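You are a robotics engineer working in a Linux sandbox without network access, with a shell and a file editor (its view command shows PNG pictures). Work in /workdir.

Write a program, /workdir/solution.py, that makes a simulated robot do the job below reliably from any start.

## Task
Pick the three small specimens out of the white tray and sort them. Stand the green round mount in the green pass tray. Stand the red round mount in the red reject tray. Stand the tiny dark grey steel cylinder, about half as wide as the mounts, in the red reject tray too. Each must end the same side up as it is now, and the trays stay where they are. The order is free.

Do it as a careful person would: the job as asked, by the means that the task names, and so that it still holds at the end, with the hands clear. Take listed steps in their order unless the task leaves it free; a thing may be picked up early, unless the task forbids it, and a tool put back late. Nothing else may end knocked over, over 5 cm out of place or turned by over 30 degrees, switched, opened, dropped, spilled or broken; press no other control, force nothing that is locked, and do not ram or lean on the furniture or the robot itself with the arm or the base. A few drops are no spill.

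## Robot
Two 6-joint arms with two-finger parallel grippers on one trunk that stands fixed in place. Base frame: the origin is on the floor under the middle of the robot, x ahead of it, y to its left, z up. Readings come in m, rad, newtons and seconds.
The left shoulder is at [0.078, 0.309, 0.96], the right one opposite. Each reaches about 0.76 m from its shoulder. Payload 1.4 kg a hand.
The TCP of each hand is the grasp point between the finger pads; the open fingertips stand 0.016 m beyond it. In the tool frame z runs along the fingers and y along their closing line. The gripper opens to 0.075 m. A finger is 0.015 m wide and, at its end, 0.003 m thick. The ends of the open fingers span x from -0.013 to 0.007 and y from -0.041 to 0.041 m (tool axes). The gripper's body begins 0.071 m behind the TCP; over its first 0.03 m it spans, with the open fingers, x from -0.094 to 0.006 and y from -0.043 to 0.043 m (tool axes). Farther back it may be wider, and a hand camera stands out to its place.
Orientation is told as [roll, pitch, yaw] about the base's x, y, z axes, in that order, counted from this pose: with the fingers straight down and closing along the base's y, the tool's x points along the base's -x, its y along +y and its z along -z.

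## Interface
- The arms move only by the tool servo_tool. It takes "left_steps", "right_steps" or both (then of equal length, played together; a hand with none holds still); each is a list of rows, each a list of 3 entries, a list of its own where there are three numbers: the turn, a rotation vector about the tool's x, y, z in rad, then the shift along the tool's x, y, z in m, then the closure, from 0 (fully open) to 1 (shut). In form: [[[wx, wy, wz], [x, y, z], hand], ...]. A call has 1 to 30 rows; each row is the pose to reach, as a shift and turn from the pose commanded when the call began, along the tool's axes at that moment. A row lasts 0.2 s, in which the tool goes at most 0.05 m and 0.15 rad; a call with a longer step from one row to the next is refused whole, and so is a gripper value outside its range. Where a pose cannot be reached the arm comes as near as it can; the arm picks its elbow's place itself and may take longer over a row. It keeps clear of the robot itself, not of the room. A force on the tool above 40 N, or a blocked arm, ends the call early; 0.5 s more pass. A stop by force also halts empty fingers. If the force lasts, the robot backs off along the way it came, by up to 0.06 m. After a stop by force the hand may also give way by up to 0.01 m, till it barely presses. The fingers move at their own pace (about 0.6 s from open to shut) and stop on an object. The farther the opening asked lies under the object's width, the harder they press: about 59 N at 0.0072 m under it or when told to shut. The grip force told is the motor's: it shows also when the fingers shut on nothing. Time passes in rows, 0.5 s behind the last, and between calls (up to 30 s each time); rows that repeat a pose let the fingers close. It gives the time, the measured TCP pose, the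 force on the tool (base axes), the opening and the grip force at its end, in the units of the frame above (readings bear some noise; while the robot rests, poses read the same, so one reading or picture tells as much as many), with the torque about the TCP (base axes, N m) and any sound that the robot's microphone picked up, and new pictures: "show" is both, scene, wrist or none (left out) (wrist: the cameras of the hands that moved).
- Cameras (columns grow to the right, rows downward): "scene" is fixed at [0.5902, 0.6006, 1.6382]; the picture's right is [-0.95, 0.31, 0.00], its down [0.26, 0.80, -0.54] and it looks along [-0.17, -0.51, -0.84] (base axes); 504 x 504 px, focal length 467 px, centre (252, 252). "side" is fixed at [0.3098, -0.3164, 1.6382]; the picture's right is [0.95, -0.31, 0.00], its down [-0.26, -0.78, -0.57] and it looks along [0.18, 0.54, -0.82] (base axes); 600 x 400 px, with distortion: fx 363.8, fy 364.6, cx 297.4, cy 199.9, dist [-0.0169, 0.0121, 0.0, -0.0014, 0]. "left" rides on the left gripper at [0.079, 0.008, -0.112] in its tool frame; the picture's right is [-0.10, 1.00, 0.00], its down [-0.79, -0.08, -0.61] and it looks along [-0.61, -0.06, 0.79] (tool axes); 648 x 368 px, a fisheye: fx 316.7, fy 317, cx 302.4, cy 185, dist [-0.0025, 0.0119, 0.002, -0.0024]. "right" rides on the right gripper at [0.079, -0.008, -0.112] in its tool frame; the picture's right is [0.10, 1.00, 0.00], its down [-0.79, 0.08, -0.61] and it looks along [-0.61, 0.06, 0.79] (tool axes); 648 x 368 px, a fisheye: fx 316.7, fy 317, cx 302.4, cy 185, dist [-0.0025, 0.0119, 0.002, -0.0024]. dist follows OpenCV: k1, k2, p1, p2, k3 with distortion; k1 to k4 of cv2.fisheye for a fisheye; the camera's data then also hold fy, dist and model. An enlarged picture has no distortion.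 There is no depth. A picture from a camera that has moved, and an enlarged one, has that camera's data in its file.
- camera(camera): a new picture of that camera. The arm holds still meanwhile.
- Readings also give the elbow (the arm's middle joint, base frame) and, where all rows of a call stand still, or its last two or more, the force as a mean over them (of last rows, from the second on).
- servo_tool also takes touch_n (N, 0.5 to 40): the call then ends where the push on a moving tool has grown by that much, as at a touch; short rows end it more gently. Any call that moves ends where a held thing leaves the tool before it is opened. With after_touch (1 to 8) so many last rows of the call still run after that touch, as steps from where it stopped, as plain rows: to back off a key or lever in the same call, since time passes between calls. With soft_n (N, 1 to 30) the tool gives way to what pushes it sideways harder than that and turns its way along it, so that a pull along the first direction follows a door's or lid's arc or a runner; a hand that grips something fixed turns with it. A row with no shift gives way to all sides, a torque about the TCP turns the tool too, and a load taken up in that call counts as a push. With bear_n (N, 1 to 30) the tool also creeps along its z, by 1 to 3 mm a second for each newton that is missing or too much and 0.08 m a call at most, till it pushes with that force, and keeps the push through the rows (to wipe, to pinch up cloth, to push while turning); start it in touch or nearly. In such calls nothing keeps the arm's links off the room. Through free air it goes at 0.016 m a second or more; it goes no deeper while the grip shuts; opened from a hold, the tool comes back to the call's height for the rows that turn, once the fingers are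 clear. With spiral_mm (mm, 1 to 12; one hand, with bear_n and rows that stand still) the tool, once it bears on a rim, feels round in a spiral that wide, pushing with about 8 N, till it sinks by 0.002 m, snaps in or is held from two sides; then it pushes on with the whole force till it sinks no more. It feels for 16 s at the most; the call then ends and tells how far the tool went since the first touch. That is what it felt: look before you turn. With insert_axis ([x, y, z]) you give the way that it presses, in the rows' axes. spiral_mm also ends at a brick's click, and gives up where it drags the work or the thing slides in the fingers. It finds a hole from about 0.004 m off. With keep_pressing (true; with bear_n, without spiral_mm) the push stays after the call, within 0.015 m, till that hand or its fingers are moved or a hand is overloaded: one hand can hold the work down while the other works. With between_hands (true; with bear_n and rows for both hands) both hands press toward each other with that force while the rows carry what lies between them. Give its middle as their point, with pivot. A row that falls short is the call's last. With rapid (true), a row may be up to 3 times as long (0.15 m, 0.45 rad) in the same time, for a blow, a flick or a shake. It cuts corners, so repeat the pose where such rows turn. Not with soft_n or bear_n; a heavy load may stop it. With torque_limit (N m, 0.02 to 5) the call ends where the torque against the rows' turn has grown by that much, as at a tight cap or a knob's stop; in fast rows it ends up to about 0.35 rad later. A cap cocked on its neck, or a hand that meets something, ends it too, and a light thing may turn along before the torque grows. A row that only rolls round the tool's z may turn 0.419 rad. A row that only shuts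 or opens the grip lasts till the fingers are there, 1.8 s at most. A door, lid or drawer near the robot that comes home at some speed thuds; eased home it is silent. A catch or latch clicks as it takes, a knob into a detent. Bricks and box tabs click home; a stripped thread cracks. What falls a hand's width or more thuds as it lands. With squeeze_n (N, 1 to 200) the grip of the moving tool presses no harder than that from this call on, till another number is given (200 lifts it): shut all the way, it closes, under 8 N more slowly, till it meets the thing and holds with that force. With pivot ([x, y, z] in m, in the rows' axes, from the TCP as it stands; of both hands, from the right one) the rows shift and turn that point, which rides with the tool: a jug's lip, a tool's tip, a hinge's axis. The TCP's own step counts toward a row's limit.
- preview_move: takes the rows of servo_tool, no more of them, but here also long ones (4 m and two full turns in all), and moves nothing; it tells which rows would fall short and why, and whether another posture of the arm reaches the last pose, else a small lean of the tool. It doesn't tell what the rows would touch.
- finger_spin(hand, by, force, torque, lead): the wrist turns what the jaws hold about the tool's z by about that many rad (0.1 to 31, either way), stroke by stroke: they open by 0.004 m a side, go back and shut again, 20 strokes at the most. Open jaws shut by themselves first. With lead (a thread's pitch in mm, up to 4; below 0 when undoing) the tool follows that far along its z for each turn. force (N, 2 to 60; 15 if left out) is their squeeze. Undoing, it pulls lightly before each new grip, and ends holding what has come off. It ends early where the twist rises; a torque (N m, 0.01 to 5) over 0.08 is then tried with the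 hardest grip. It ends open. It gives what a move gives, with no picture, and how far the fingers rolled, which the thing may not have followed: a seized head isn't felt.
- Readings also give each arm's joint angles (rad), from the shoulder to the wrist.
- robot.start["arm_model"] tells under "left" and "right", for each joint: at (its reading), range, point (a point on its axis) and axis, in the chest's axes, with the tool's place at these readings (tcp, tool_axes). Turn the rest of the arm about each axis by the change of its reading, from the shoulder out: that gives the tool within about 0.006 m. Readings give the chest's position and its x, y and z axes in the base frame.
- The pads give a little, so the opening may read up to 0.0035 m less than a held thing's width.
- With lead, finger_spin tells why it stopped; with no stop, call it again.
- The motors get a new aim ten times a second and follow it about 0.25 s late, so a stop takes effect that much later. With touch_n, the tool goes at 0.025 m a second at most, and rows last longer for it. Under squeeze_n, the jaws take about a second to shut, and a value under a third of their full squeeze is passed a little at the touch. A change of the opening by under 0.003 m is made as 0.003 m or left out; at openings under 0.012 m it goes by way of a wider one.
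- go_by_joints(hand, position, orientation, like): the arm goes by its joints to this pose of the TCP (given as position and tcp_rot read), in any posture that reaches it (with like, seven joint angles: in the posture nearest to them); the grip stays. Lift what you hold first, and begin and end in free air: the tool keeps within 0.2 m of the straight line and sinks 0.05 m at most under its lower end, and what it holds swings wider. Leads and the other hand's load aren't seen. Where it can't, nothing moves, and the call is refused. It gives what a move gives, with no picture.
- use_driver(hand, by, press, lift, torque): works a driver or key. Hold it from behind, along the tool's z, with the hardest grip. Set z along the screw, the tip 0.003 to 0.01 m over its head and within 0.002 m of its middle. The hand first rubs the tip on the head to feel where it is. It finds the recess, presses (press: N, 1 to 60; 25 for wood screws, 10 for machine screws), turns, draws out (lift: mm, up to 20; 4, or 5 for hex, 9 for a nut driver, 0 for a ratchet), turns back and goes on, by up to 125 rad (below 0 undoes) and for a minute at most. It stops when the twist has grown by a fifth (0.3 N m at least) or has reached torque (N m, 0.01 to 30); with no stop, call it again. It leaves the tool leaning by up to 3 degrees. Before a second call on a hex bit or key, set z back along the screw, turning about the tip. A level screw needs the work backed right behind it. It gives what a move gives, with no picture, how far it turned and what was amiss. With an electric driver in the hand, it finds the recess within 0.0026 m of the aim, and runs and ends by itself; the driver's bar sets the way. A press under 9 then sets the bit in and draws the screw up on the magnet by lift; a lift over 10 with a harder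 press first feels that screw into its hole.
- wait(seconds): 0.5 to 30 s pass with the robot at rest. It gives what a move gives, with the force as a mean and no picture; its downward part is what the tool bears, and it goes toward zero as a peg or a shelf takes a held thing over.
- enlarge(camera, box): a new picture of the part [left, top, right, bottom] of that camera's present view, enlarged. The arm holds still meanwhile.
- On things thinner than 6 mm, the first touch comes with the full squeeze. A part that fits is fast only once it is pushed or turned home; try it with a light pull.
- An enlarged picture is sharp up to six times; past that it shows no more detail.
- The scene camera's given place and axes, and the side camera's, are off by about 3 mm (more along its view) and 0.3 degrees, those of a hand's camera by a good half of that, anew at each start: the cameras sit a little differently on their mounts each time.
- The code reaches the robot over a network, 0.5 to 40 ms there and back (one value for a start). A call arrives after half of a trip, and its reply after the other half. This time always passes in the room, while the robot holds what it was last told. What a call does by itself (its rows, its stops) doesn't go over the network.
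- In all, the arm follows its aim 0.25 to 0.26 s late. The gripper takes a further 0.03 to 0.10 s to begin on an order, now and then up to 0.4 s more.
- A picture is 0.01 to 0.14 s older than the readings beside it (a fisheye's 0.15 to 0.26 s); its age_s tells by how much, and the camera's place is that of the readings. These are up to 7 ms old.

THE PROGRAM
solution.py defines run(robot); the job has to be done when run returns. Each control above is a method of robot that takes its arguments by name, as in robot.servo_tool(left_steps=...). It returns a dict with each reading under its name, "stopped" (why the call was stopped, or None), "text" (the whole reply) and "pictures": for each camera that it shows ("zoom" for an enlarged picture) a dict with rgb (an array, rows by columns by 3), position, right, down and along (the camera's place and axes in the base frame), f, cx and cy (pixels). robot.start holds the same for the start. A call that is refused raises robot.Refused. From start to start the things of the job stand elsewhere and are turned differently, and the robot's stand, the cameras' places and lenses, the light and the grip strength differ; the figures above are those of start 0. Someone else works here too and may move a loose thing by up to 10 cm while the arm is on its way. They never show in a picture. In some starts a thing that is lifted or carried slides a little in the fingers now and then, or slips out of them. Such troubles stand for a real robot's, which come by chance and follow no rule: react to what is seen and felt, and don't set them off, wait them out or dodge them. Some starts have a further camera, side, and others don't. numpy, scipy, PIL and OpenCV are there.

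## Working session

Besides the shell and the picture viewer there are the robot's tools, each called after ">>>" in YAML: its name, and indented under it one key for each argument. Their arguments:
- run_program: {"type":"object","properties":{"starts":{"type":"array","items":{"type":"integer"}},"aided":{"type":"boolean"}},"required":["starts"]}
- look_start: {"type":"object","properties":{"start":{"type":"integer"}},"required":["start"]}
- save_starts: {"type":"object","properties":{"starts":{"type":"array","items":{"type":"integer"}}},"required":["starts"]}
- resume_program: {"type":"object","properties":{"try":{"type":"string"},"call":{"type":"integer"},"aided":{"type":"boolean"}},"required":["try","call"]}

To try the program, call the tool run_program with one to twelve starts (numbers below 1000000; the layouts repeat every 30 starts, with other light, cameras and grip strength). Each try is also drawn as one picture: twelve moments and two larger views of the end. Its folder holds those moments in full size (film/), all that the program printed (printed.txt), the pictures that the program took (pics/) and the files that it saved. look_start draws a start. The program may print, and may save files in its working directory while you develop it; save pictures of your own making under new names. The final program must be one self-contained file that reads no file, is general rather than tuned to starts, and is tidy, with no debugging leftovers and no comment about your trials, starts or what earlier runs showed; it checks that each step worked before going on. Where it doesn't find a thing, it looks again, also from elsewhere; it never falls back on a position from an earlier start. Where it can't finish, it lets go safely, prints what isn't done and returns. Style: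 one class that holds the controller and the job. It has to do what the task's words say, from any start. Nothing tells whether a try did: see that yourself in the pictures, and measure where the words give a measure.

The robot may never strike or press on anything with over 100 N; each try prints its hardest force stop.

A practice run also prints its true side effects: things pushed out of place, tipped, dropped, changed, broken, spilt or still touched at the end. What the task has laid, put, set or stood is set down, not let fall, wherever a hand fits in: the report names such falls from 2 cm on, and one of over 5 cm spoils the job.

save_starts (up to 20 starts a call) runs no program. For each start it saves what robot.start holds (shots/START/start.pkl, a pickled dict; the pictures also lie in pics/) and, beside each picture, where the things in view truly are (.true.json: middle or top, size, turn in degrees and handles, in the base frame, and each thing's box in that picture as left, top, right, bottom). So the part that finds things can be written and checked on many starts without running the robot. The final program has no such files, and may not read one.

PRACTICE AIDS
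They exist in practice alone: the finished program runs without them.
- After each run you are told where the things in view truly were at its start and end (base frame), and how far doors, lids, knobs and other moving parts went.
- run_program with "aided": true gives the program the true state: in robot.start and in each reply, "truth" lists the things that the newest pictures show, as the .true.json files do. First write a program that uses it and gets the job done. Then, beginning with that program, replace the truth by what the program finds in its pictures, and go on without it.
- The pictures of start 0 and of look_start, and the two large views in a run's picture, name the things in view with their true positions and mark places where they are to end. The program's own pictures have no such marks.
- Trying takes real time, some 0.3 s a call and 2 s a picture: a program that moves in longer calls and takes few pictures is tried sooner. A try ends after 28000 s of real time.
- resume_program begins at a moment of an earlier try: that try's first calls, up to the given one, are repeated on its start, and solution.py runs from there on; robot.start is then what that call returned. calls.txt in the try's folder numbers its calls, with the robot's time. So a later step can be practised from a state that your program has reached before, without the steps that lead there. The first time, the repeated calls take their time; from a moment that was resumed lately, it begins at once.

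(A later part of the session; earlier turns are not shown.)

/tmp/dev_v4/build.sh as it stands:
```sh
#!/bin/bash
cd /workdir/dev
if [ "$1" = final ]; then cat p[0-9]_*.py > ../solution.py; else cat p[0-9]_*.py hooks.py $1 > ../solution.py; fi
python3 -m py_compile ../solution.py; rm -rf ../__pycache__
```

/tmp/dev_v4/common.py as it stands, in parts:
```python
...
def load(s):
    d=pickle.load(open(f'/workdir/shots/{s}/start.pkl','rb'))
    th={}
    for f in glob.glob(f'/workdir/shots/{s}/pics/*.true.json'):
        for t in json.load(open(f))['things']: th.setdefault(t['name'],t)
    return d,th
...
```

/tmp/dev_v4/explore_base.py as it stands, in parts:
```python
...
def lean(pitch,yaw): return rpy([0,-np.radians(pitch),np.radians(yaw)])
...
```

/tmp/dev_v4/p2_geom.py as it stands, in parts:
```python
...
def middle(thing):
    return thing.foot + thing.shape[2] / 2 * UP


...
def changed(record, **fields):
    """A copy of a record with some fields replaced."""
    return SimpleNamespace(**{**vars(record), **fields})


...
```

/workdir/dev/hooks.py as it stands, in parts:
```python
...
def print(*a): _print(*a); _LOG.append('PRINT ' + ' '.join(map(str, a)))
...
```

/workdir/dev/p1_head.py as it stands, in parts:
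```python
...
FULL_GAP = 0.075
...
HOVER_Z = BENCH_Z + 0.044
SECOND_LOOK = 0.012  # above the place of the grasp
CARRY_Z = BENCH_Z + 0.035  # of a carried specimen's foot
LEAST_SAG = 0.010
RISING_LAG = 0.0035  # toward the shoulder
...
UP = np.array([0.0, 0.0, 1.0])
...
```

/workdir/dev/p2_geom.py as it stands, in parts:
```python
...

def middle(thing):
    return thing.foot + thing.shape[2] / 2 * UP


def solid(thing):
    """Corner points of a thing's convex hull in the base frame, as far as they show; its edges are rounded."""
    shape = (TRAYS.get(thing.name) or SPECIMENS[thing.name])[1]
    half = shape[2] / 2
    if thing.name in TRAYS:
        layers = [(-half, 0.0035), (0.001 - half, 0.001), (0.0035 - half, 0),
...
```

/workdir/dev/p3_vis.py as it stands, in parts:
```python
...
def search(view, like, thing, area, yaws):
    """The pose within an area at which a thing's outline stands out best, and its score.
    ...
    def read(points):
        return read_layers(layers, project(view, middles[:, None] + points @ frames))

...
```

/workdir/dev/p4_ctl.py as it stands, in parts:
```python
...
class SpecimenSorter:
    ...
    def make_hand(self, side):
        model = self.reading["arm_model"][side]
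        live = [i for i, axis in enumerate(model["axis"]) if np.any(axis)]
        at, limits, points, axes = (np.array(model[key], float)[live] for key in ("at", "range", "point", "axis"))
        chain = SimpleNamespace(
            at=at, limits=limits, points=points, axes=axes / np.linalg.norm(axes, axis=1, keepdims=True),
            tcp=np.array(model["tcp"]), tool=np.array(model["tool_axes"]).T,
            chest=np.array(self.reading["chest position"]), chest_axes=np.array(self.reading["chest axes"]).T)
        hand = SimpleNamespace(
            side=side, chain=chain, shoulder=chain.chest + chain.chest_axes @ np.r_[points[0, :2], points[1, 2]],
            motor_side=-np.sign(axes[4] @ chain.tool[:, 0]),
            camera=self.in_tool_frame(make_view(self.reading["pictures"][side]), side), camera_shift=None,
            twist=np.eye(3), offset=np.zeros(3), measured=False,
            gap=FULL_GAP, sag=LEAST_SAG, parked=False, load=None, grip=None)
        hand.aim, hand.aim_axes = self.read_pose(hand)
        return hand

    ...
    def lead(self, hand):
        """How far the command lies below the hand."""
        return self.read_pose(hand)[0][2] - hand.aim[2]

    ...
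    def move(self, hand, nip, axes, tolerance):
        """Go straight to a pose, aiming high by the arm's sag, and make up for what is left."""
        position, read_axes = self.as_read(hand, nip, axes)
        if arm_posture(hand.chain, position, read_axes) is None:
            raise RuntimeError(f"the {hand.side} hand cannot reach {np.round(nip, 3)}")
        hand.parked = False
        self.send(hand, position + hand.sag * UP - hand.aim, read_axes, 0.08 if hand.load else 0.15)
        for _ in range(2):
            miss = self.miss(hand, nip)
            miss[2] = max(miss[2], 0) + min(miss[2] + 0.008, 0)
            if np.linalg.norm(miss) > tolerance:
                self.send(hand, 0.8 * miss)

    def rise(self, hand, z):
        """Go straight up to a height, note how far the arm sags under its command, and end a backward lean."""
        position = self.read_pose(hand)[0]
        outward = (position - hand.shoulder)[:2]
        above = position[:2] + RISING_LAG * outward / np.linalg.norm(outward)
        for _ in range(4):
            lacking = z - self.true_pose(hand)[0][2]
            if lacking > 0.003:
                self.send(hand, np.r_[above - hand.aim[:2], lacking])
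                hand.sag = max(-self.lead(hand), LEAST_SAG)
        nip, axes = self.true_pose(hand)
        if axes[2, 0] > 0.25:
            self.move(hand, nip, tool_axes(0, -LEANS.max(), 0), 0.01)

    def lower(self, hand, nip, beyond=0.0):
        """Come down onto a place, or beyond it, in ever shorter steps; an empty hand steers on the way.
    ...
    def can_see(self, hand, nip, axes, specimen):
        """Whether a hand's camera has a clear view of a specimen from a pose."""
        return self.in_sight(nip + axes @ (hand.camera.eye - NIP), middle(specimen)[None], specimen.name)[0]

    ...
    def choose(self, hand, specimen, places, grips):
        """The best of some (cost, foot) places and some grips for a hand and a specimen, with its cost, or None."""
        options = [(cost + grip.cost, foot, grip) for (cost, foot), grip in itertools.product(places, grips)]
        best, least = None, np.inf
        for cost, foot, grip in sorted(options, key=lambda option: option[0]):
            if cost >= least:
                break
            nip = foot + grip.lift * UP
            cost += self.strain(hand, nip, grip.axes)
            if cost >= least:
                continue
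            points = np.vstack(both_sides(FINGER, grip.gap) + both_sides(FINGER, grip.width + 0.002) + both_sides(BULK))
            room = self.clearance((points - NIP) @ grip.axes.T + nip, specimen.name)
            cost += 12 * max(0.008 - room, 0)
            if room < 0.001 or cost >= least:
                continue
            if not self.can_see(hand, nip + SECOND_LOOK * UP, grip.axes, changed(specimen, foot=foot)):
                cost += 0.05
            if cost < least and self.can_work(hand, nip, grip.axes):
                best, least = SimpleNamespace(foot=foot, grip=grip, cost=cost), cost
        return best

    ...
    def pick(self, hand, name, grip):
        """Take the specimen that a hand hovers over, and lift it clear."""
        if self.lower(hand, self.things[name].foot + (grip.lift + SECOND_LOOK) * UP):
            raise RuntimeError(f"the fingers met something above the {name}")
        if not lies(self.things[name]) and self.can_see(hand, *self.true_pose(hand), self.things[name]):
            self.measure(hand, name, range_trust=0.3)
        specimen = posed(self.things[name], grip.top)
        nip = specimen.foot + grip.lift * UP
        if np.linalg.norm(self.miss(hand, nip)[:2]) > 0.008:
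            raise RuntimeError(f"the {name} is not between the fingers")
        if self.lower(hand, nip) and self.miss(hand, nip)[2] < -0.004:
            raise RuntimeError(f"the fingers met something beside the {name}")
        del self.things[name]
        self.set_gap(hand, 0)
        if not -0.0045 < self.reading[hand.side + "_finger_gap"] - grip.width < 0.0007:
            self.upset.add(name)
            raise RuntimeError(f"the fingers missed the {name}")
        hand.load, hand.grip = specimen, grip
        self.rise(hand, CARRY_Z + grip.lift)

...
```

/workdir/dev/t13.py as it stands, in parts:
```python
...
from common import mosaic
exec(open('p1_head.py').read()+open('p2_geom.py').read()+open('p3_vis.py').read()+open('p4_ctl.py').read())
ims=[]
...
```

View /workdir/dev/a.png

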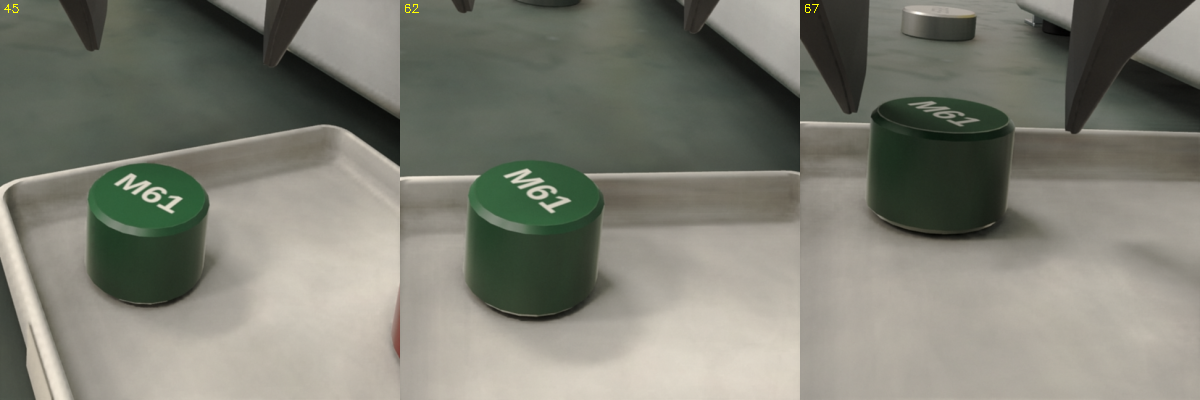

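```bash
cd /workdir/dev; cp -r /workdir/dev /tmp/dev_v5; python3 - <<'E'
import re
p=open('p4_ctl.py').read()
p=p.replace("""            if not self.can_see(hand, nip + SECOND_LOOK * UP, grip.axes, changed(specimen, foot=foot)):""",
"""            there = changed(specimen, foot=foot)
            if not self.can_see(hand, just_above(there), grip.axes, there):""")
p=p.replace("""self.lower(hand, self.things[name].foot + (grip.lift + SECOND_LOOK) * UP)""","""self.lower(hand, just_above(self.things[name]))""")
open('p4_ctl.py','w').write(p)
p=open('p2_geom.py').read()
p=p.replace('''def middle(thing):
    return thing.foot + thing.shape[2] / 2 * UP
''','''def middle(thing):
    """The centre of a thing."""
    return thing.foot + thing.shape[2] / 2 * UP


def just_above(specimen):
    """Where the nip is for the last look at a specimen."""
    return specimen.foot + (specimen.shape[2] + LAST_LOOK) * UP
''')
open('p2_geom.py','w').write(p)
p=open('p1_head.py').read()
p=p.replace("SECOND_LOOK = 0.012  # above the place of the grasp","LAST_LOOK = 0.004  # above a specimen's top")
open('p1_head.py','w').write(p)
E
grep -n SECOND_LOOK *.py; cat t32.py; cat common.py; cat t17.py
```

```text
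t25.py:15:        print(round(np.degrees(np.arctan2(-g.axes[0,1],g.axes[1,1]))),round(g.cost,3),round(S.clearance(P,sp.name),4),S.can_see(h,nip+SECOND_LOOK*UP,g.axes,sp),S.can_work(h,nip,g.axes,S.back_x), (nip + g.axes @ (h.camera.eye - NIP)).round(3))
# a specimen is moved to a random place in the white tray: is there a plan?
from common import *; from mk import *
import sys
rng=np.random.default_rng(int(sys.argv[1])); U=rng.uniform; n_=0
for k in range(150):
    s=int(rng.integers(20)); d,th=load(s); S=SpecimenSorter(SimpleNamespace(start=d))
    for n in TN: S.things[n]=true_thing(th,n)
    w=S.things['white tray']; S.lane_x,S.back_x=w.foot[0],solid(w)[:,0].max()
    for h in S.hands: h.parked=True; h.measured=True
    names=list(SPECIMENS); i=int(rng.integers(3)); name=names[i]; sp=S.things[name]
    for n in names[:i]: S.things[n].foot=min(S.places_in(S.things[SPECIMENS[n][2]],S.things[n]),key=lambda p:p[0])[1]
    while True:
        sp.foot=w.foot+[U(-.06,.06),U(-.085,.085),.004]; room=S.clearance(sp.foot[None],name)-sp.shape[0]/2
        if room>0.001 and outside(w,sp.foot)<0: break
    try: S.plan(name)
    except RuntimeError: print(s,name,((sp.foot-w.foot)[:2]*1000).round(),round(room*1000,1),w.foot[:2]); n_+=1
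print('fails',n_)
import pickle, json, glob, os, numpy as np, cv2
def load(s):
    d=pickle.load(open(f'/workdir/shots/{s}/start.pkl','rb'))
    th={}
    for f in glob.glob(f'/workdir/shots/{s}/pics/*.true.json'):
        for t in json.load(open(f))['things']: th.setdefault(t['name'],t)
    return d,th
def starts(): return sorted(int(x) for x in os.listdir('/workdir/shots'))
def proj(p,X):
    X=np.atleast_2d(X)-p['position']
    x,y,z=X@p['right'],X@p['down'],X@p['along']
    if p.get('model')=='fisheye':
        r=np.hypot(x,y)+1e-12; t=np.arctan2(r,z); k=p['dist']
        td=t*(1+k[0]*t**2+k[1]*t**4+k[2]*t**6+k[3]*t**8); a,b=x*td/r,y*td/r
    else:
        a,b=x/z,y/z
        if p.get('model')=='radial':
            k=p['dist']; r2=a*a+b*b; g=1+k[0]*r2+k[1]*r2**2+k[4]*r2**3
            a,b=a*g+2*k[2]*a*b+k[3]*(r2+2*a*a),b*g+k[2]*(r2+2*b*b)+2*k[3]*a*b
    return np.c_[p['cx']+p['f']*a,p['cy']+p.get('fy',p['f'])*b]
def poly(im,p,X,col,sc=1,closed=True):
    X=np.array(X,float); 
    if closed: X=np.vstack([X,X[:1]])
    P=np.vstack([np.linspace(X[i],X[i+1],10) for i in range(len(X)-1)])
    cv2.polylines(im,[np.round((proj(p,P)*sc-0.5)*16).astype(np.int32)],False,col,1,cv2.LINE_AA,4)
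def box(im,p,lo,hi,col,sc=1,R=np.eye(3),t=0):
    x0,y0,z0=lo;x1,y1,z1=hi
    T=lambda X:np.array(X)@R.T+t
    for z in (z0,z1): poly(im,p,T([[x0,y0,z],[x1,y0,z],[x1,y1,z],[x0,y1,z]]),col,sc)
    for x in (x0,x1):
        for y in (y0,y1): poly(im,p,T([[x,y,z0],[x,y,z1]]),col,sc,False)
def mosaic(ims,cols,name='/workdir/dev/a.png',scale=1):
    H=max(i.shape[0] for i in ims);W=max(i.shape[1] for i in ims)
    ims=[cv2.copyMakeBorder(i,0,H-i.shape[0],0,W-i.shape[1],0) for i in ims]
    while len(ims)%cols: ims.append(np.zeros_like(ims[0]))
    m=np.vstack([np.hstack(ims[i:i+cols]) for i in range(0,len(ims),cols)])
    if scale!=1: m=cv2.resize(m,None,fx=scale,fy=scale,interpolation=cv2.INTER_AREA)
    cv2.imwrite(name,m[:,:,::-1])
def rrect(L,W,r,n=5):
    P=[]
    for k,(sx,sy) in enumerate([(1,1),(-1,1),(-1,-1),(1,-1)]):
        for a in np.linspace(0,np.pi/2,n)+k*np.pi/2: P.append([sx*(L/2-r)+r*np.cos(a),sy*(W/2-r)+r*np.sin(a)])
    return np.array(P)
def draw_thing(im,p,t,col,sc=1):
    if 'size' not in t: return
    L,W,H=t['size']; a=np.radians(t['yaw']); R=np.array([[np.cos(a),-np.sin(a)],[np.sin(a),np.cos(a)]])
    P=rrect(L,W,0.008 if 'tray' in t['name'] else L/2,7)@R.T+t['centre'][:2]
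    for z in t['foot_top_z']: poly(im,p,np.c_[P,np.full(len(P),z)],col,sc)
# plans on the saved layouts (or random ones), with true positions
from common import *; from mk import *
import time,sys
def sim(S):
    out=[]; worst=0
    for n in SPECIMENS:
        for _ in range(3):
            if S.is_sorted(n): break
            try: h,lean=S.plan(n)
            except RuntimeError: out.append('FAIL'); break
            sp=S.things[n]; a=S.choose(h,sp,[(0,sp.foot)],S.grips(sp,[lean])); b=S.destination(h,sp,a.grip); h.parked=False; S.other(h).parked=True
            st=lambda c:arm_stretch(h.shoulder,*S.as_read(h,c.foot+c.grip.lift*UP,c.grip.axes))*1000
            f=lambda c:f"{np.degrees(np.arctan2(-c.grip.axes[0,1],c.grip.axes[1,1])):.0f}/{st(c):.0f}"
            worst=max(worst,st(a),st(b))
            out.append(f"{n[0]}{h.side[0].upper()}{np.degrees(a.grip.lean):.0f}{'h' if a.grip.lift>sp.shape[2]/3 else ''}:{f(a)}>{f(b)}{S.tray_under(b.foot).name[0]}"); S.things[n]=changed(sp,foot=b.foot)
    return out,worst
if len(sys.argv)<2:
  for s in starts():
    d,th=load(s); S=SpecimenSorter(SimpleNamespace(start=d))
    for n in TN: S.things[n]=true_thing(th,n)
    w=S.things['white tray']; S.lane_x,S.back_x=w.foot[0],solid(w)[:,0].max()
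    for h in S.hands: h.parked=True; h.measured=True
    t=time.time(); out,_=sim(S)
    print(s,' '.join(out),f'{time.time()-t:.1f}s')
else:
  rng=np.random.default_rng(int(sys.argv[1])); d,th=load(0); U=rng.uniform; fails=0
  for k in range(int(sys.argv[2])):
    S=SpecimenSorter(SimpleNamespace(start=d))
    for n in TN: S.things[n]=true_thing(th,n)
    w0=S.things['white tray'].foot.copy(); w=np.array([rng.choice([0.45,0.5,0.55]),U(0.02,0.42),0.8])
    for n in ['white tray',*SPECIMENS]: S.things[n].foot=S.things[n].foot+w-w0
    while True:
        r=w+[U(-0.035,0.01),U(-0.29,-0.16),0]; g=w+[U(-0.025,0.07),U(-0.52,-0.34),0]
        if r[1]-g[1]>0.16 and (g[0]-w[0]<0.01 or g[1]<-0.24): break
    S.things['red tray'].foot=r; S.things['green tray'].foot=g
    for n in ('red tray','green tray'): S.things[n].yaw=U(0,np.pi)
    S.lane_x,S.back_x=w[0],solid(S.things['white tray'])[:,0].max()
    for h in S.hands: h.parked=True; h.measured=True; h.twist=turn(rng.normal(0,0.03,3)); h.offset=rng.normal(0,0.005,3)
    t=time.time(); out,worst=sim(S); fails+='FAIL' in out
    if 'FAIL' in out or worst>503 or time.time()-t>5: print(k,w[:2].round(3),r[:2].round(3),g[:2].round(3),' '.join(out),f'{time.time()-t:.1f}s')
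  print('fails',fails)
```

```bash
cd /workdir/dev; python3 - <<'E'
import glob,re,numpy as np
# specimens that were moved by someone: place at first sighting vs at first pick, and room to the white tray's wall
for f in sorted(glob.glob('../runs/0[01]*/log.txt')):
    if re.search('01[34]_',f): continue
    L=open(f).read().split('\n'); tray=None; first={}; last={}; done=set()
    for l in L:
        m=re.search(r'<white tray \[([-\d.]+), ([-\d.]+), [\d.]+\] (-?\d+)',l)
        if m: tray=np.array(list(map(float,m.groups())))
        m=re.search(r'spot .*-> <(\w+ \w+) \[([-\d.]+), ([-\d.]+)',l)
        if m: p=np.array([float(m[2]),float(m[3])]); first.setdefault(m[1],p); last[m[1]]=p
        m=re.search(r' place \(',l)
        m2=re.search(r' pick \(\w,(\w+ \w+)',l)
        if m2: cur=m2[1]
        if m and tray is not None and cur not in done and cur in first:
            done.add(cur); d=np.linalg.norm(last[cur]-first[cur])
            if d>14:
                a=np.radians(tray[2]); q=last[cur]-tray[:2]; u=np.abs([q@[np.cos(a),np.sin(a)],q@[-np.sin(a),np.cos(a)]])
                r=8 if 'steel' in cur else 15
                print(f.split('/')[2],cur,'moved %.0f'%d,'room',np.round(np.array([81,56])-u-r,0))
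E
```

```text
009_start1 steel cylinder moved 76 room [50. 44.]
009_start1 red mount moved 15 room [65. -2.]
009_start5 red mount moved 61 room [26. 22.]
009_start6 steel cylinder moved 54 room [42. 16.]
009_start7 green mount moved 92 room [27. 35.]
010_start10 steel cylinder moved 62 room [62. 35.]
010_start13 green mount moved 101 room [16. 18.]
010_start17 red mount moved 66 room [27. 15.]
010_start18 red mount moved 52 room [31. 29.]
012_start33 steel cylinder moved 59 room [67. 16.]
012_start35 steel cylinder moved 32 room [13. 38.]
015_start32 red mount moved 59 room [12. 39.]
015_start34 green mount moved 22 room [-6. 17.]
015_start65 steel cylinder moved 51 room [12. 18.]
015_start77 red mount moved 63 room [30. 17.]
```

```bash
cd /workdir/dev; python3 - <<'E'
import glob,re,numpy as np
Z=[]
for f in sorted(glob.glob('../runs/01[25]*/log.txt')):
    L=open(f).read().split('\n'); on=False; zs=[]
    for l in L:
        m=re.search(r'\] [lr] nip \[([-\d.]+), ([-\d.]+), ([-\d.]+)\].*gap ([\d.]+) ([\d.]+)',l)
        if m:
            if float(m[5])>10 and float(m[4])>0.005: zs.append(float(m[3])-800-(2.5 if float(m[4])<0.02 else 5))
            elif zs: Z.append(max(zs)); print(f.split('/')[2][4:],np.round([z for z in zs if z>25]).astype(int).tolist()); zs=[]
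print(np.sort(Z).round())
E
```

```text
start31 [34, 42, 41, 29]
start31 [35, 40, 45, 52, 44]
start31 [35, 45, 50, 42, 27]
start33 [35, 47, 47, 26]
start33 [36, 39, 46, 47, 26]
start33 [35, 46, 46]
start33 [39, 44, 49, 43]
start35 [34, 47, 48]
start35 [35, 40, 46, 48, 43, 25]
start35 [35, 45, 47, 26]
start35 []
start35 [37, 46, 51, 53, 45]
start47 [35, 47, 45, 28]
start47 [33, 40, 49, 49, 48]
start32 [35, 42, 44, 25]
start32 [33, 48, 49, 50, 46]
start32 [35, 45, 46]
start34 [35, 41, 39, 45, 25]
start34 []
start34 [35, 48, 50, 43, 49, 43]
start34 [32, 42, 44, 49, 42]
start61 [31, 33, 44, 45, 29]
start61 [26, 32, 47, 52, 45]
start61 [29, 34, 36, 42, 49, 42]
start65 [35, 42, 48, 49, 46]
start65 [35, 45, 47]
start65 [27, 30, 36, 40, 47, 47]
start65 [34, 40, 47, 49, 44]
start68 [35, 41, 44]
start68 [36, 46, 47, 49, 41, 26]
start68 [30, 36, 40, 44, 48, 44]
start77 [35, 46, 48, 42]
start77 [33, 48, 48, 46, 25]
start77 [34, 49, 49, 48, 42]
[ 3.  6. 42. 44. 44. 45. 45. 46. 46. 47. 47. 47. 47. 47. 47. 48. 48. 48.
 48. 48. 49. 49. 49. 49. 49. 49. 49. 49. 50. 50. 50. 52. 52. 53.]
```

```bash
cd /workdir/dev; cat ../runs/012_start35/printed.txt | head -20; python3 - <<'E'
import pickle,glob
for f in sorted(glob.glob('../runs/015*/rec.pkl')):
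    r=pickle.load(open(f,'rb'))
    out=[]
    for i,(n,k,o) in enumerate(r):
        if n=='camera' and isinstance(o,dict) and o.get('truth'):
            t=o['truth']; t=t['things'] if isinstance(t,dict) and 'things' in t else t
            for th in t:
                if 'foot_top_z' in th and 0.81<th['foot_top_z'][0]<0.9 and th['size'][0]<0.035: out.append((i,th['name'][:14],round((th['foot_top_z'][0]-0.8)*1000)))
    print(f[8:19],out)
print(type(r[0][2].get('truth')), str(r[0][2].get('truth'))[:400])
E
```

```text
Trouble: the right hand was stopped (stopped in row 4 (right hand): the held thing left the tool; the commanded pose is now the measured one).
Trouble: the right hand was stopped (stopped in row 3 (right hand): the arm was blocked (hand on something outside); the commanded pose is now the measured one).
Trouble: the right hand was stopped (stopped in row 4 (right hand): the arm was blocked (hand on something outside); the commanded pose is now the measured one).
Trouble: the right hand was stopped (stopped in row 3 (right hand): the arm was blocked (hand on something outside); the commanded pose is now the measured one).
Trouble: the right hand was stopped (stopped in row 4 (right hand): the arm was blocked (hand on something outside); the commanded pose is now the measured one).
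Trouble: the right hand was stopped (stopped in row 3 (right hand): the arm was blocked (hand on something outside); the commanded pose is now the measured one).
Not done: the green mount is not seen standing in the green tray with its top side up.
015_start32 [(28, 'bolt section', 46), (62, 'etched resin m', 53), (105, 'polished resin', 41)]
015_start34 [(26, 'bolt section', 46), (77, 'etched resin m', 54), (79, 'etched resin m', 44), (113, 'polished resin', 48)]
015_start61 [(27, 'bolt section', 46), (61, 'etched resin m', 47), (92, 'polished resin', 42)]
015_start65 [(40, 'bolt section', 47), (71, 'etched resin m', 47), (108, 'etched resin m', 54), (140, 'polished resin', 46)]
015_start68 [(26, 'bolt section', 45), (59, 'etched resin m', 52), (94, 'polished resin', 48)]
015_start77 [(29, 'bolt section', 46), (60, 'etched resin m', 48), (102, 'polished resin', 49)]
<class 'list'> [{'name': 'etched resin mount', 'centre': [0.523, 0.256, 0.814], 'size': [0.03, 0.03, 0.02], 'yaw': -61.0, 'tilt': 0, 'foot_top_z': [0.804, 0.824]}, {'name': 'green pass tray', 'centre': [0.551, -0.139, 0.811], 'size': [0.14, 0.11, 0.022], 'yaw': 3.0, 'tilt': 0, 'foot_top_z': [0.8, 0.822]}, {'name': 'polished resin mount', 'centre': [0.577, 0.204, 0.814], 'size': [0.03, 0.03, 0.02], 'yaw': -101.0,
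```

```bash
cd /workdir/dev; python3 - <<'E'
import glob,re,numpy as np
rows=[]
for f in sorted(glob.glob('../runs/01[025]*/log.txt')):
    L=open(f).read().split('\n'); seq=[]
    for l in L:
        m=re.search(r'\] ([lr]) nip \[([-\d.]+), ([-\d.]+), ([-\d.]+)\] lag \[([-\d.]+), ([-\d.]+), ([-\d.]+)\].*gap ([\d.]+) ([\d.]+)',l)
        if m:
            v=list(map(float,m.groups()[1:]))
            if v[7]>10 and v[6]>0.005: seq.append([v[0],v[1],v[2]-800-(2.5 if v[6]<0.02 else 5),v[5],np.hypot(v[0]-78,v[1]-(309 if m[1]=='l' else -309))])
            elif seq:
                s=np.array(seq); seq=[]
                d=np.r_[0,np.linalg.norm(np.diff(s[:,:2],axis=0),axis=1)]
                k=np.flatnonzero(d>22)
                if len(k): rows.append((s[k[0]-1,3],f"{f[8:19]} rise z{s[k[0]-1,2]:.0f} lead{s[k[0]-1,3]:.0f} r{s[k[0]-1,4]:.0f} | "+' '.join(f"z{s[i,2]:.0f}/{s[i,3]:.0f}/r{s[i,4]:.0f}" for i in k)))
for _,r in sorted(rows): print(r)
E
```

```text
012_start31 rise z35 lead-17 r609 | z45/-7/r427 z50/-2/r461
012_start31 rise z35 lead-16 r618 | z40/-11/r595 z45/-6/r442 z52/1/r488
015_start61 rise z32 lead-16 r616 | z47/-4/r421 z52/1/r463
012_start35 rise z37 lead-16 r615 | z46/-5/r421 z51/0/r466 z53/2/r496
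010_start14 rise z36 lead-14 r544 | z41/-9/r524 z48/-1/r353 z48/-2/r377
015_start32 rise z33 lead-14 r545 | z48/-1/r368 z49/-0/r404
010_start14 rise z36 lead-14 r546 | z45/-3/r343 z48/-1/r372
012_start33 rise z39 lead-14 r602 | z44/-5/r397 z49/1/r428
015_start61 rise z33 lead-14 r554 | z44/-4/r437
015_start68 rise z36 lead-13 r535 | z40/-10/r513 z44/-4/r366 z48/-0/r410
015_start34 rise z35 lead-13 r564 | z48/-0/r379 z50/2/r405 z43/-5/r389 z49/1/r420
010_start10 rise z36 lead-13 r542 | z41/-8/r524
015_start34 rise z32 lead-13 r551 | z42/-6/r532 z44/-4/r383 z49/1/r428
010_start10 rise z36 lead-13 r544 | z48/0/r368 z48/-0/r393
015_start61 rise z34 lead-13 r624 | z36/-12/r596 z42/-6/r437 z49/2/r484
015_start68 rise z36 lead-13 r538 | z46/-2/r378 z47/-1/r419 z49/1/r448
010_start11 rise z35 lead-12 r523 | z40/-8/r504 z45/-3/r348 z46/-2/r395
012_start31 rise z34 lead-12 r548 | z42/-5/r441
015_start65 rise z34 lead-11 r453 | z40/-6/r426 z47/1/r482 z49/3/r523
015_start65 rise z35 lead-11 r471 | z42/-5/r443 z48/2/r465
010_start10 rise z36 lead-11 r519 | z44/-2/r366
010_start11 rise z35 lead-11 r516 | z43/-3/r327 z45/-0/r358
015_start77 rise z34 lead-11 r455 | z49/3/r536 z49/3/r563
010_start17 rise z34 lead-11 r469 | z47/1/r505
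010_start17 rise z35 lead-11 r461 | z48/2/r532 z48/2/r558
015_start34 rise z35 lead-10 r477 | z41/-4/r394
010_start17 rise z34 lead-10 r438 | z48/2/r616
015_start77 rise z33 lead-10 r451 | z48/3/r620
010_start14 rise z35 lead-10 r473 | z42/-3/r375
015_start77 rise z35 lead-10 r482 | z46/1/r511
010_start15 rise z34 lead-10 r440 | z39/-6/r416 z46/1/r465 z47/2/r490
012_start33 rise z36 lead-10 r459 | z39/-6/r437 z46/2/r489 z47/2/r534
015_start32 rise z35 lead-10 r475 | z42/-2/r360
015_start68 rise z35 lead-10 r467 | z41/-4/r354
015_start32 rise z35 lead-9 r414 | z45/0/r526 z46/1/r558
012_start35 rise z34 lead-9 r444 | z47/2/r463
012_start47 rise z35 lead-9 r468 | z47/2/r519
010_start18 rise z35 lead-9 r401 | z46/1/r536 z48/3/r559
010_start19 rise z34 lead-9 r411 | z46/1/r477 z47/2/r502
015_start65 rise z35 lead-9 r401 | z45/0/r408
010_start15 rise z35 lead-9 r393 | z47/2/r549 z48/3/r551
010_start19 rise z34 lead-8 r400 | z46/1/r410
012_start33 rise z35 lead-8 r395 | z46/0/r423
010_start11 rise z36 lead-8 r455 | z42/-3/r343
010_start16 rise z35 lead-8 r349 | z46/1/r555 z46/2/r573
010_start18 rise z35 lead-8 r412 | z46/1/r418
012_start33 rise z35 lead-8 r400 | z47/2/r510
012_start35 rise z35 lead-8 r394 | z45/0/r407
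010_start18 rise z34 lead-8 r405 | z47/2/r435 z47/2/r462
010_start15 rise z35 lead-7 r391 | z46/1/r441
010_start12 rise z34 lead-7 r332 | z48/3/r598
010_start16 rise z35 lead-7 r349 | z45/-0/r377
010_start13 rise z36 lead-6 r347 | z46/1/r389
012_start47 rise z40 lead-6 r479 | z49/3/r546 z49/2/r572
010_start12 rise z35 lead-5 r346 | z45/0/r393
012_start35 rise z40 lead-5 r425 | z46/2/r481 z48/3/r521
010_start13 rise z36 lead-5 r341 | z47/2/r483 z48/3/r503
010_start19 rise z41 lead-4 r432 | z46/1/r422 z46/1/r451
010_start16 rise z41 lead-4 r375 | z44/-2/r357 z45/-0/r394
010_start12 rise z43 lead-2 r368 | z44/-1/r371 z44/-0/r405
010_start13 rise z44 lead-2 r369 | z45/-0/r382 z45/-0/r425
015_start65 rise z36 lead-2 r646 | z40/-5/r422 z47/2/r466 z47/2/r495
```

```bash
cd /workdir/dev; python3 - <<'E'
import glob,re,numpy as np
R=[]
for f in sorted(glob.glob('../runs/01[0-5]*/log.txt')):
    prev={}
    for l in open(f):
        m=re.search(r'\] ([lr]) nip \[([-\d.]+), ([-\d.]+), ([-\d.]+)\] lag \[([-\d.]+), ([-\d.]+), ([-\d.]+)\].*gap ([\d.]+) ([\d.]+)',l)
        if m:
            v=np.array(list(map(float,m.groups()[1:]))); p=prev.get(m[1]); prev[m[1]]=v
            if p is not None and np.linalg.norm(v[:2]-p[:2])>22 and v[7]<10 and v[2]<870:
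                R.append((v[5],v[2]-800,v[2]-p[2],p[5],np.hypot(v[0]-78,abs(v[1]-(309 if m[1]=='l' else -309)))))
R=np.array(sorted(R)); print(len(R)); print(R[:12].round()); print(np.percentile(R[:,0],[0,5,50,95,100]))
E
```

```text
181
[[ -4.  50.   4.  -7. 418.]
 [ -3.  44.   0.  -4. 358.]
 [ -3.  51.   3.  -6. 394.]
 [ -3.  51. -48.   0. 359.]
 [ -2.  52. -48.   1. 358.]
 [ -2.  52. -39.   1. 349.]
 [ -2.  57. -36.  -2. 375.]
 [ -2.  57. -36.  -2. 373.]
 [ -2.  52. -41.   0. 398.]
 [ -2.  52. -37.  -3. 403.]
 [ -2.  57. -35.  -3. 394.]
 [ -2.  52. -48.   2. 348.]]
[-4.  -2.   1.6  6.8  8. ]
```

```bash
cd /workdir/dev; python3 - <<'E'
p=open('p4_ctl.py').read()
p=p.replace("gap=FULL_GAP, sag=LEAST_SAG, parked","gap=FULL_GAP, parked")
p=p.replace("position + hand.sag * UP - hand.aim","position + SAG * UP - hand.aim")
p=p.replace('''"""Go straight up to a height, note how far the arm sags under its command, and end a backward lean."""''','''"""Go straight up to a height, and end a backward lean."""''')
p=p.replace("""                hand.sag = max(-self.lead(hand), LEAST_SAG)
""","")
open('p4_ctl.py','w').write(p)
p=open('p1_head.py').read()
p=p.replace("LEAST_SAG = 0.010","SAG = 0.006  # of a moving hand under its command")
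open('p1_head.py','w').write(p)
E
grep -n "sag" p[1-4]_*.py x_*.py; ./build.sh; cat x_slip.py x_scene.py
```

```text
p4_ctl.py:95:        """Go straight to a pose, aiming high by the arm's sag, and make up for what is left."""
p4_ctl.py:507:        """The cost of a pose for an arm: a nearly straight one sags, and follows badly."""
# experiment: one specimen is let fall on a rim on its way; the program has to recover
TN={'steel cylinder':'bolt section','red mount':'polished resin mount','green mount':'etched resin mount'}
_place=SpecimenSorter.place
def _slip(self,hand):
    if not hasattr(self,'rng'):
        self.rng=np.random.default_rng(int(abs(self.robot.start['left_position'][0])*1e6+abs(self.robot.start['right_position'][1])*1e5)+SEED)
        self.victim=list(SPECIMENS)[self.rng.integers(3)]
    if hand.load.name!=self.victim: return _place(self,hand)
    self.victim=None; rng=self.rng
    c=self.destination(hand,hand.load,hand.grip); a=self.true_pose(hand)[0]; b=np.r_[min(c.foot[0],self.tray_under(c.foot).foot[0]-0.03),c.foot[1],CARRY_Z+hand.grip.lift]
    a[0]=min(a[0],self.lane_x); a[2]=b[2]; P=np.linspace(a,b,200); r=hand.load.shape[0]/2
    d=np.min([abs(outside(t,P)+0.002) for t in self.trays()],axis=0)
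    ok=np.flatnonzero(d<0.6*r)
    if not len(ok): self.victim=hand.load.name; return _place(self,hand)
    p=P[rng.choice(ok)]; u=(b-a)/np.linalg.norm(b-a)
    self.travel(hand,p-0.012*u,tool_axes(0,-hand.grip.lean,0),0.003)
    load=hand.load; hand.load=None; hand.gap=0.06; self.send(hand,0.04*u,speed=0.08,pause=3); hand.load=load; hand.gap=0
    _LOG.append(f'PRINT DROP {load.name} at {_f(p)}')
    self.send(hand,np.zeros(3),pause=5)
SpecimenSorter.place=_slip
_find=SpecimenSorter.find
def _find2(self,name):
    try: _find(self,name)
    finally:
        for _,_,o in _REC[::-1][:6]:
            tr=[t for t in (o.get('truth') or []) if t['name']==TN[name]] if isinstance(o,dict) else []
            if tr: _LOG.append(f"PRINT TRUTH { {k:v for k,v in tr[0].items() if k not in('box','name','boxes','size')} }"); break
SpecimenSorter.find=_find2
SEED=1
# experiment: no side camera
_init=SpecimenSorter.__init__
def _init2(self,robot): _init(self,robot); self.fixed_cameras=['scene']
SpecimenSorter.__init__=_init2
```

>>> run_program:
  starts: [64,91,95,107]
  aided: true

```text
start 64: the program ran to its end; ended at 151 s after 130 calls; force stops 0; side effects: none; picture: runs/016_start64/film.png
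truly, at the start (base frame, m): etched resin mount middle [0.423, 0.119, 0.814], turned -61.0 degrees; green pass tray middle [0.504, -0.389, 0.811], turned 129.0 degrees; polished resin mount middle [0.477, 0.067, 0.814], turned -101.0 degrees; red reject tray middle [0.446, -0.113, 0.811], turned -13.0 degrees; bolt section middle [0.43, 0.017, 0.809], turned 180.0 degrees; spectrometer power switch middle [0.515, -0.07, 0.885], turned to 0.0 degrees (shut 0.0, open 70.0); spectrometer setting sample middle [0.47, 0.387, 0.807], turned -100.0 degrees; white mount tray middle [0.45, 0.067, 0.807], turned -90.0 degrees; spectrometer spark button middle [0.523, 0.15, 0.89], slid to -0.0 (shut 0.0, open 0.003); micro tester start button middle [0.603, -0.43, 0.865], slid to -0.0 (shut 0.0, open 0.003)
truly, at the end (base frame, m): etched resin mount middle [0.498, -0.387, 0.814], turned -122.0 degrees; green pass tray middle [0.504, -0.389, 0.811], turned 129.0 degrees; polished resin mount middle [0.467, -0.124, 0.814], turned -101.0 degrees; red reject tray middle [0.446, -0.113, 0.811], turned -13.0 degrees; bolt section middle [0.42, -0.104, 0.809], turned 179.0 degrees; spectrometer setting sample middle [0.47, 0.387, 0.807], turned -100.0 degrees; steel test disc middle [0.443, -0.638, 0.811], turned -93.0 degrees; steel test disc middle [0.497, -0.638, 0.811], turned -106.0 degrees; steel test disc middle [0.443, -0.7, 0.811], turned -109.0 degrees; micro tester power switch middle [0.595, -0.52, 0.858], turned to 0.0 degrees (shut 0.0, open 70.0); micro tester start button middle [0.603, -0.43, 0.865], slid to -0.0 (shut 0.0, open 0.003); blue disc tray middle [0.47, -0.7, 0.807], turned -90.0 degrees; steel test disc middle [0.497, -0.7, 0.811], turned -110.0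 degrees; steel test disc middle [0.443, -0.762, 0.811], turned -90.0 degrees; spectrometer spark button middle [0.523, 0.15, 0.89], slid to -0.0 (shut 0.0, open 0.003); steel test disc middle [0.497, -0.762, 0.811], turned -97.0 degrees
truly, parts that move: spectrometer power switch turns from 0 (shut) to 70 (open) degrees: 0 at the start, 0 to 0 on the way, 0 at the end; spectrometer spark button slides from 0 (shut) to 3 (open) mm: -0 at the start, -0 to -0 on the way, -0 at the end; micro tester start button slides from 0 (shut) to 3 (open) mm: -0 at the start, -0 to -0 on the way, -0 at the end; second hardness bench drawer slides from 0 (shut) to 380 (open) mm: 0 at the start, 0 to 0 on the way, 0 at the end; microscope picture button slides from 0 (shut) to 3 (open) mm: -0 at the start, -0 to -0 on the way, -0 at the end; micro tester power switch turns from 0 (shut) to 70 (open) degrees: 0 at the start, 0 to 0 on the way, 0 at the end; third hardness bench drawer slides from 0 (shut) to 380 (open) mm: 0 at the start, 0 to 0 on the way, 0 at the end; diamond plunger slides from 0 (shut) to 35 (open) mm: 0 at the start, 0 to 0 on the way, 0 at the end

start 91: the program ran to its end; ended at 163 s after 137 calls; force stops 0; side effects: none; picture: runs/016_start91/film.png
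truly, at the start (base frame, m): etched resin mount middle [0.523, 0.117, 0.814], turned -61.0 degrees; green pass tray middle [0.532, -0.355, 0.811], turned -179.0 degrees; polished resin mount middle [0.577, 0.065, 0.814], turned -101.0 degrees; red reject tray middle [0.523, -0.167, 0.811], turned -175.0 degrees; bolt section middle [0.53, 0.015, 0.809], turned 180.0 degrees; spectrometer power switch middle [0.615, -0.07, 0.885], turned to 0.0 degrees (shut 0.0, open 70.0); spectrometer setting sample middle [0.57, 0.385, 0.807], turned -100.0 degrees; white mount tray middle [0.55, 0.065, 0.807], turned -90.0 degrees
truly, at the end (base frame, m): etched resin mount middle [0.536, -0.357, 0.814], turned -106.0 degrees; green pass tray middle [0.532, -0.355, 0.811], turned -179.0 degrees; polished resin mount middle [0.545, -0.167, 0.814], turned -116.0 degrees; red reject tray middle [0.523, -0.169, 0.811], turned -175.0 degrees; bolt section middle [0.492, -0.164, 0.809], turned 169.0 degrees; spectrometer setting sample middle [0.57, 0.385, 0.807], turned -100.0 degrees; steel test disc middle [0.543, -0.638, 0.811], turned -93.0 degrees; steel test disc middle [0.543, -0.7, 0.811], turned -109.0 degrees; steel test disc middle [0.597, -0.638, 0.811], turned -106.0 degrees; blue disc tray middle [0.57, -0.7, 0.807], turned -90.0 degrees; micro tester start button middle [0.703, -0.43, 0.865], slid to -0.0 (shut 0.0, open 0.003); micro tester power switch middle [0.695, -0.52, 0.858], turned to 0.0 degrees (shut 0.0, open 70.0)
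truly, parts that move: spectrometer power switch turns from 0 (shut) to 70 (open) degrees: 0 at the start, 0 to 0 on the way, 0 at the end; micro tester start button slides from 0 (shut) to 3 (open) mm: -0 at the start, -0 to -0 on the way, -0 at the end; micro tester power switch turns from 0 (shut) to 70 (open) degrees: 0 at the start, 0 to 0 on the way, 0 at the end; spectrometer spark button slides from 0 (shut) to 3 (open) mm: -0 at the start, -0 to -0 on the way, -0 at the end; second hardness bench drawer slides from 0 (shut) to 380 (open) mm: 0 at the start, 0 to 0 on the way, 0 at the end; third hardness bench drawer slides from 0 (shut) to 380 (open) mm: 0 at the start, 0 to 0 on the way, 0 at the end; diamond plunger slides from 0 (shut) to 35 (open) mm: 0 at the start, 0 to 0 on the way, 0 at the end
Trouble: the steel cylinder is not where it was.

start 95: the program ran to its end; ended at 196 s after 152 calls; force stops 0; side effects: none; picture: runs/016_start95/film.png
truly, at the start (base frame, m): etched resin mount middle [0.473, 0.285, 0.814], turned -61.0 degrees; green pass tray middle [0.57, -0.261, 0.811], turned 38.0 degrees; polished resin mount middle [0.527, 0.233, 0.814], turned -101.0 degrees; red reject tray middle [0.485, 0.019, 0.811], turned -26.0 degrees; bolt section middle [0.48, 0.183, 0.809], turned 180.0 degrees; spectrometer power switch middle [0.565, -0.07, 0.885], turned to 0.0 degrees (shut 0.0, open 70.0); spectrometer setting sample middle [0.52, 0.553, 0.807], turned -100.0 degrees; spectrometer spark button middle [0.573, 0.15, 0.89], slid to -0.0 (shut 0.0, open 0.003); white mount tray middle [0.5, 0.233, 0.807], turned -90.0 degrees
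truly, at the end (base frame, m): etched resin mount middle [0.575, -0.262, 0.814], turned -46.0 degrees; green pass tray middle [0.57, -0.261, 0.811], turned 38.0 degrees; polished resin mount middle [0.504, -0.007, 0.814], turned -101.0 degrees; red reject tray middle [0.485, 0.019, 0.811], turned -26.0 degrees; bolt section middle [0.469, 0.026, 0.809], turned 179.0 degrees; spectrometer setting sample middle [0.52, 0.553, 0.807], turned -100.0 degrees; steel test disc middle [0.493, -0.638, 0.811], turned -93.0 degrees; white mount tray middle [0.5, 0.233, 0.807], turned -90.0 degrees; steel test disc middle [0.493, -0.7, 0.811], turned -109.0 degrees; steel test disc middle [0.547, -0.638, 0.811], turned -106.0 degrees; blue disc tray middle [0.52, -0.7, 0.807], turned -90.0 degrees; micro tester power switch middle [0.645, -0.52, 0.858], turned to 0.0 degrees (shut 0.0, open 70.0); micro tester start button middle [0.653, -0.43, 0.865], slid to -0.0 (shut 0.0, open 0.003); steel test disc middle [0.547, -0.7, 0.811], turned -110.0 degrees; steel test disc middle [0.493, -0.762, 0.811], turned -90.0 degrees; spectrometer spark button middle [0.573, 0.15, 0.89], slid to -0.0 (shut 0.0, open 0.003)
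truly, parts that move: spectrometer power switch turns from 0 (shut) to 70 (open) degrees: 0 at the start, 0 to 0 on the way, 0 at the end; spectrometer spark button slides from 0 (shut) to 3 (open) mm: -0 at the start, -0 to -0 on the way, -0 at the end; micro tester start button slides from 0 (shut) to 3 (open) mm: -0 at the start, -0 to -0 on the way, -0 at the end; micro tester power switch turns from 0 (shut) to 70 (open) degrees: 0 at the start, 0 to 0 on the way, 0 at the end; second hardness bench drawer slides from 0 (shut) to 380 (open) mm: 0 at the start, 0 to 0 on the way, 0 at the end; spark stand clamp lever turns from -4 (shut) to 100 (open) degrees: 100 at the start, 100 to 100 on the way, 100 at the end; third hardness bench drawer slides from 0 (shut) to 380 (open) mm: 0 at the start, 0 to 0 on the way, 0 at the end; diamond plunger slides from 0 (shut) to 35 (open) mm: 0 at the start, 0 to 0 on the way, 0 at the end

start 107: the program ran to its end; ended at 137 s after 114 calls; force stops 0; side effects: none; picture: runs/016_start107/film.png
truly, at the start (base frame, m): etched resin mount middle [0.523, 0.256, 0.814], turned -61.0 degrees; green pass tray middle [0.551, -0.139, 0.811], turned 3.0 degrees; polished resin mount middle [0.577, 0.204, 0.814], turned -101.0 degrees; red reject tray middle [0.54, 0.023, 0.811], turned 100.0 degrees; bolt section middle [0.53, 0.154, 0.809], turned 180.0 degrees; spectrometer power switch middle [0.615, -0.12, 0.885], turned to 0.0 degrees (shut 0.0, open 70.0); spectrometer setting sample middle [0.57, 0.524, 0.807], turned -100.0 degrees; spectrometer spark button middle [0.623, 0.1, 0.89], slid to -0.0 (shut 0.0, open 0.003); white mount tray middle [0.55, 0.204, 0.807], turned -90.0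 degrees
truly, at the end (base frame, m): etched resin mount middle [0.522, -0.13, 0.814], turned -62.0 degrees; green pass tray middle [0.551, -0.139, 0.811], turned 3.0 degrees; polished resin mount middle [0.538, -0.012, 0.814], turned -102.0 degrees; red reject tray middle [0.54, 0.023, 0.811], turned 100.0 degrees; bolt section middle [0.533, 0.04, 0.809], turned 180.0 degrees; spectrometer setting sample middle [0.57, 0.524, 0.807], turned -100.0 degrees; steel test disc middle [0.543, -0.688, 0.811], turned -93.0 degrees; white mount tray middle [0.55, 0.204, 0.807], turned -90.0 degrees; steel test disc middle [0.597, -0.688, 0.811], turned -106.0 degrees; steel test disc middle [0.543, -0.75, 0.811], turned -109.0 degrees; micro tester start button middle [0.703, -0.48, 0.865], slid to -0.0 (shut 0.0, open 0.003)
truly, parts that move: spectrometer power switch turns from 0 (shut) to 70 (open) degrees: 0 at the start, 0 to 0 on the way, 0 at the end; spectrometer spark button slides from 0 (shut) to 3 (open) mm: -0 at the start, -0 to -0 on the way, -0 at the end; micro tester start button slides from 0 (shut) to 3 (open) mm: -0 at the start, -0 to -0 on the way, -0 at the end; second hardness bench drawer slides from 0 (shut) to 380 (open) mm: 0 at the start, 0 to 0 on the way, 0 at the end; spark stand clamp lever turns from -4 (shut) to 100 (open) degrees: 100 at the start, 100 to 100 on the way, 100 at the end; third hardness bench drawer slides from 0 (shut) to 380 (open) mm: 0 at the start, 0 to 0 on the way, 0 at the end
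```

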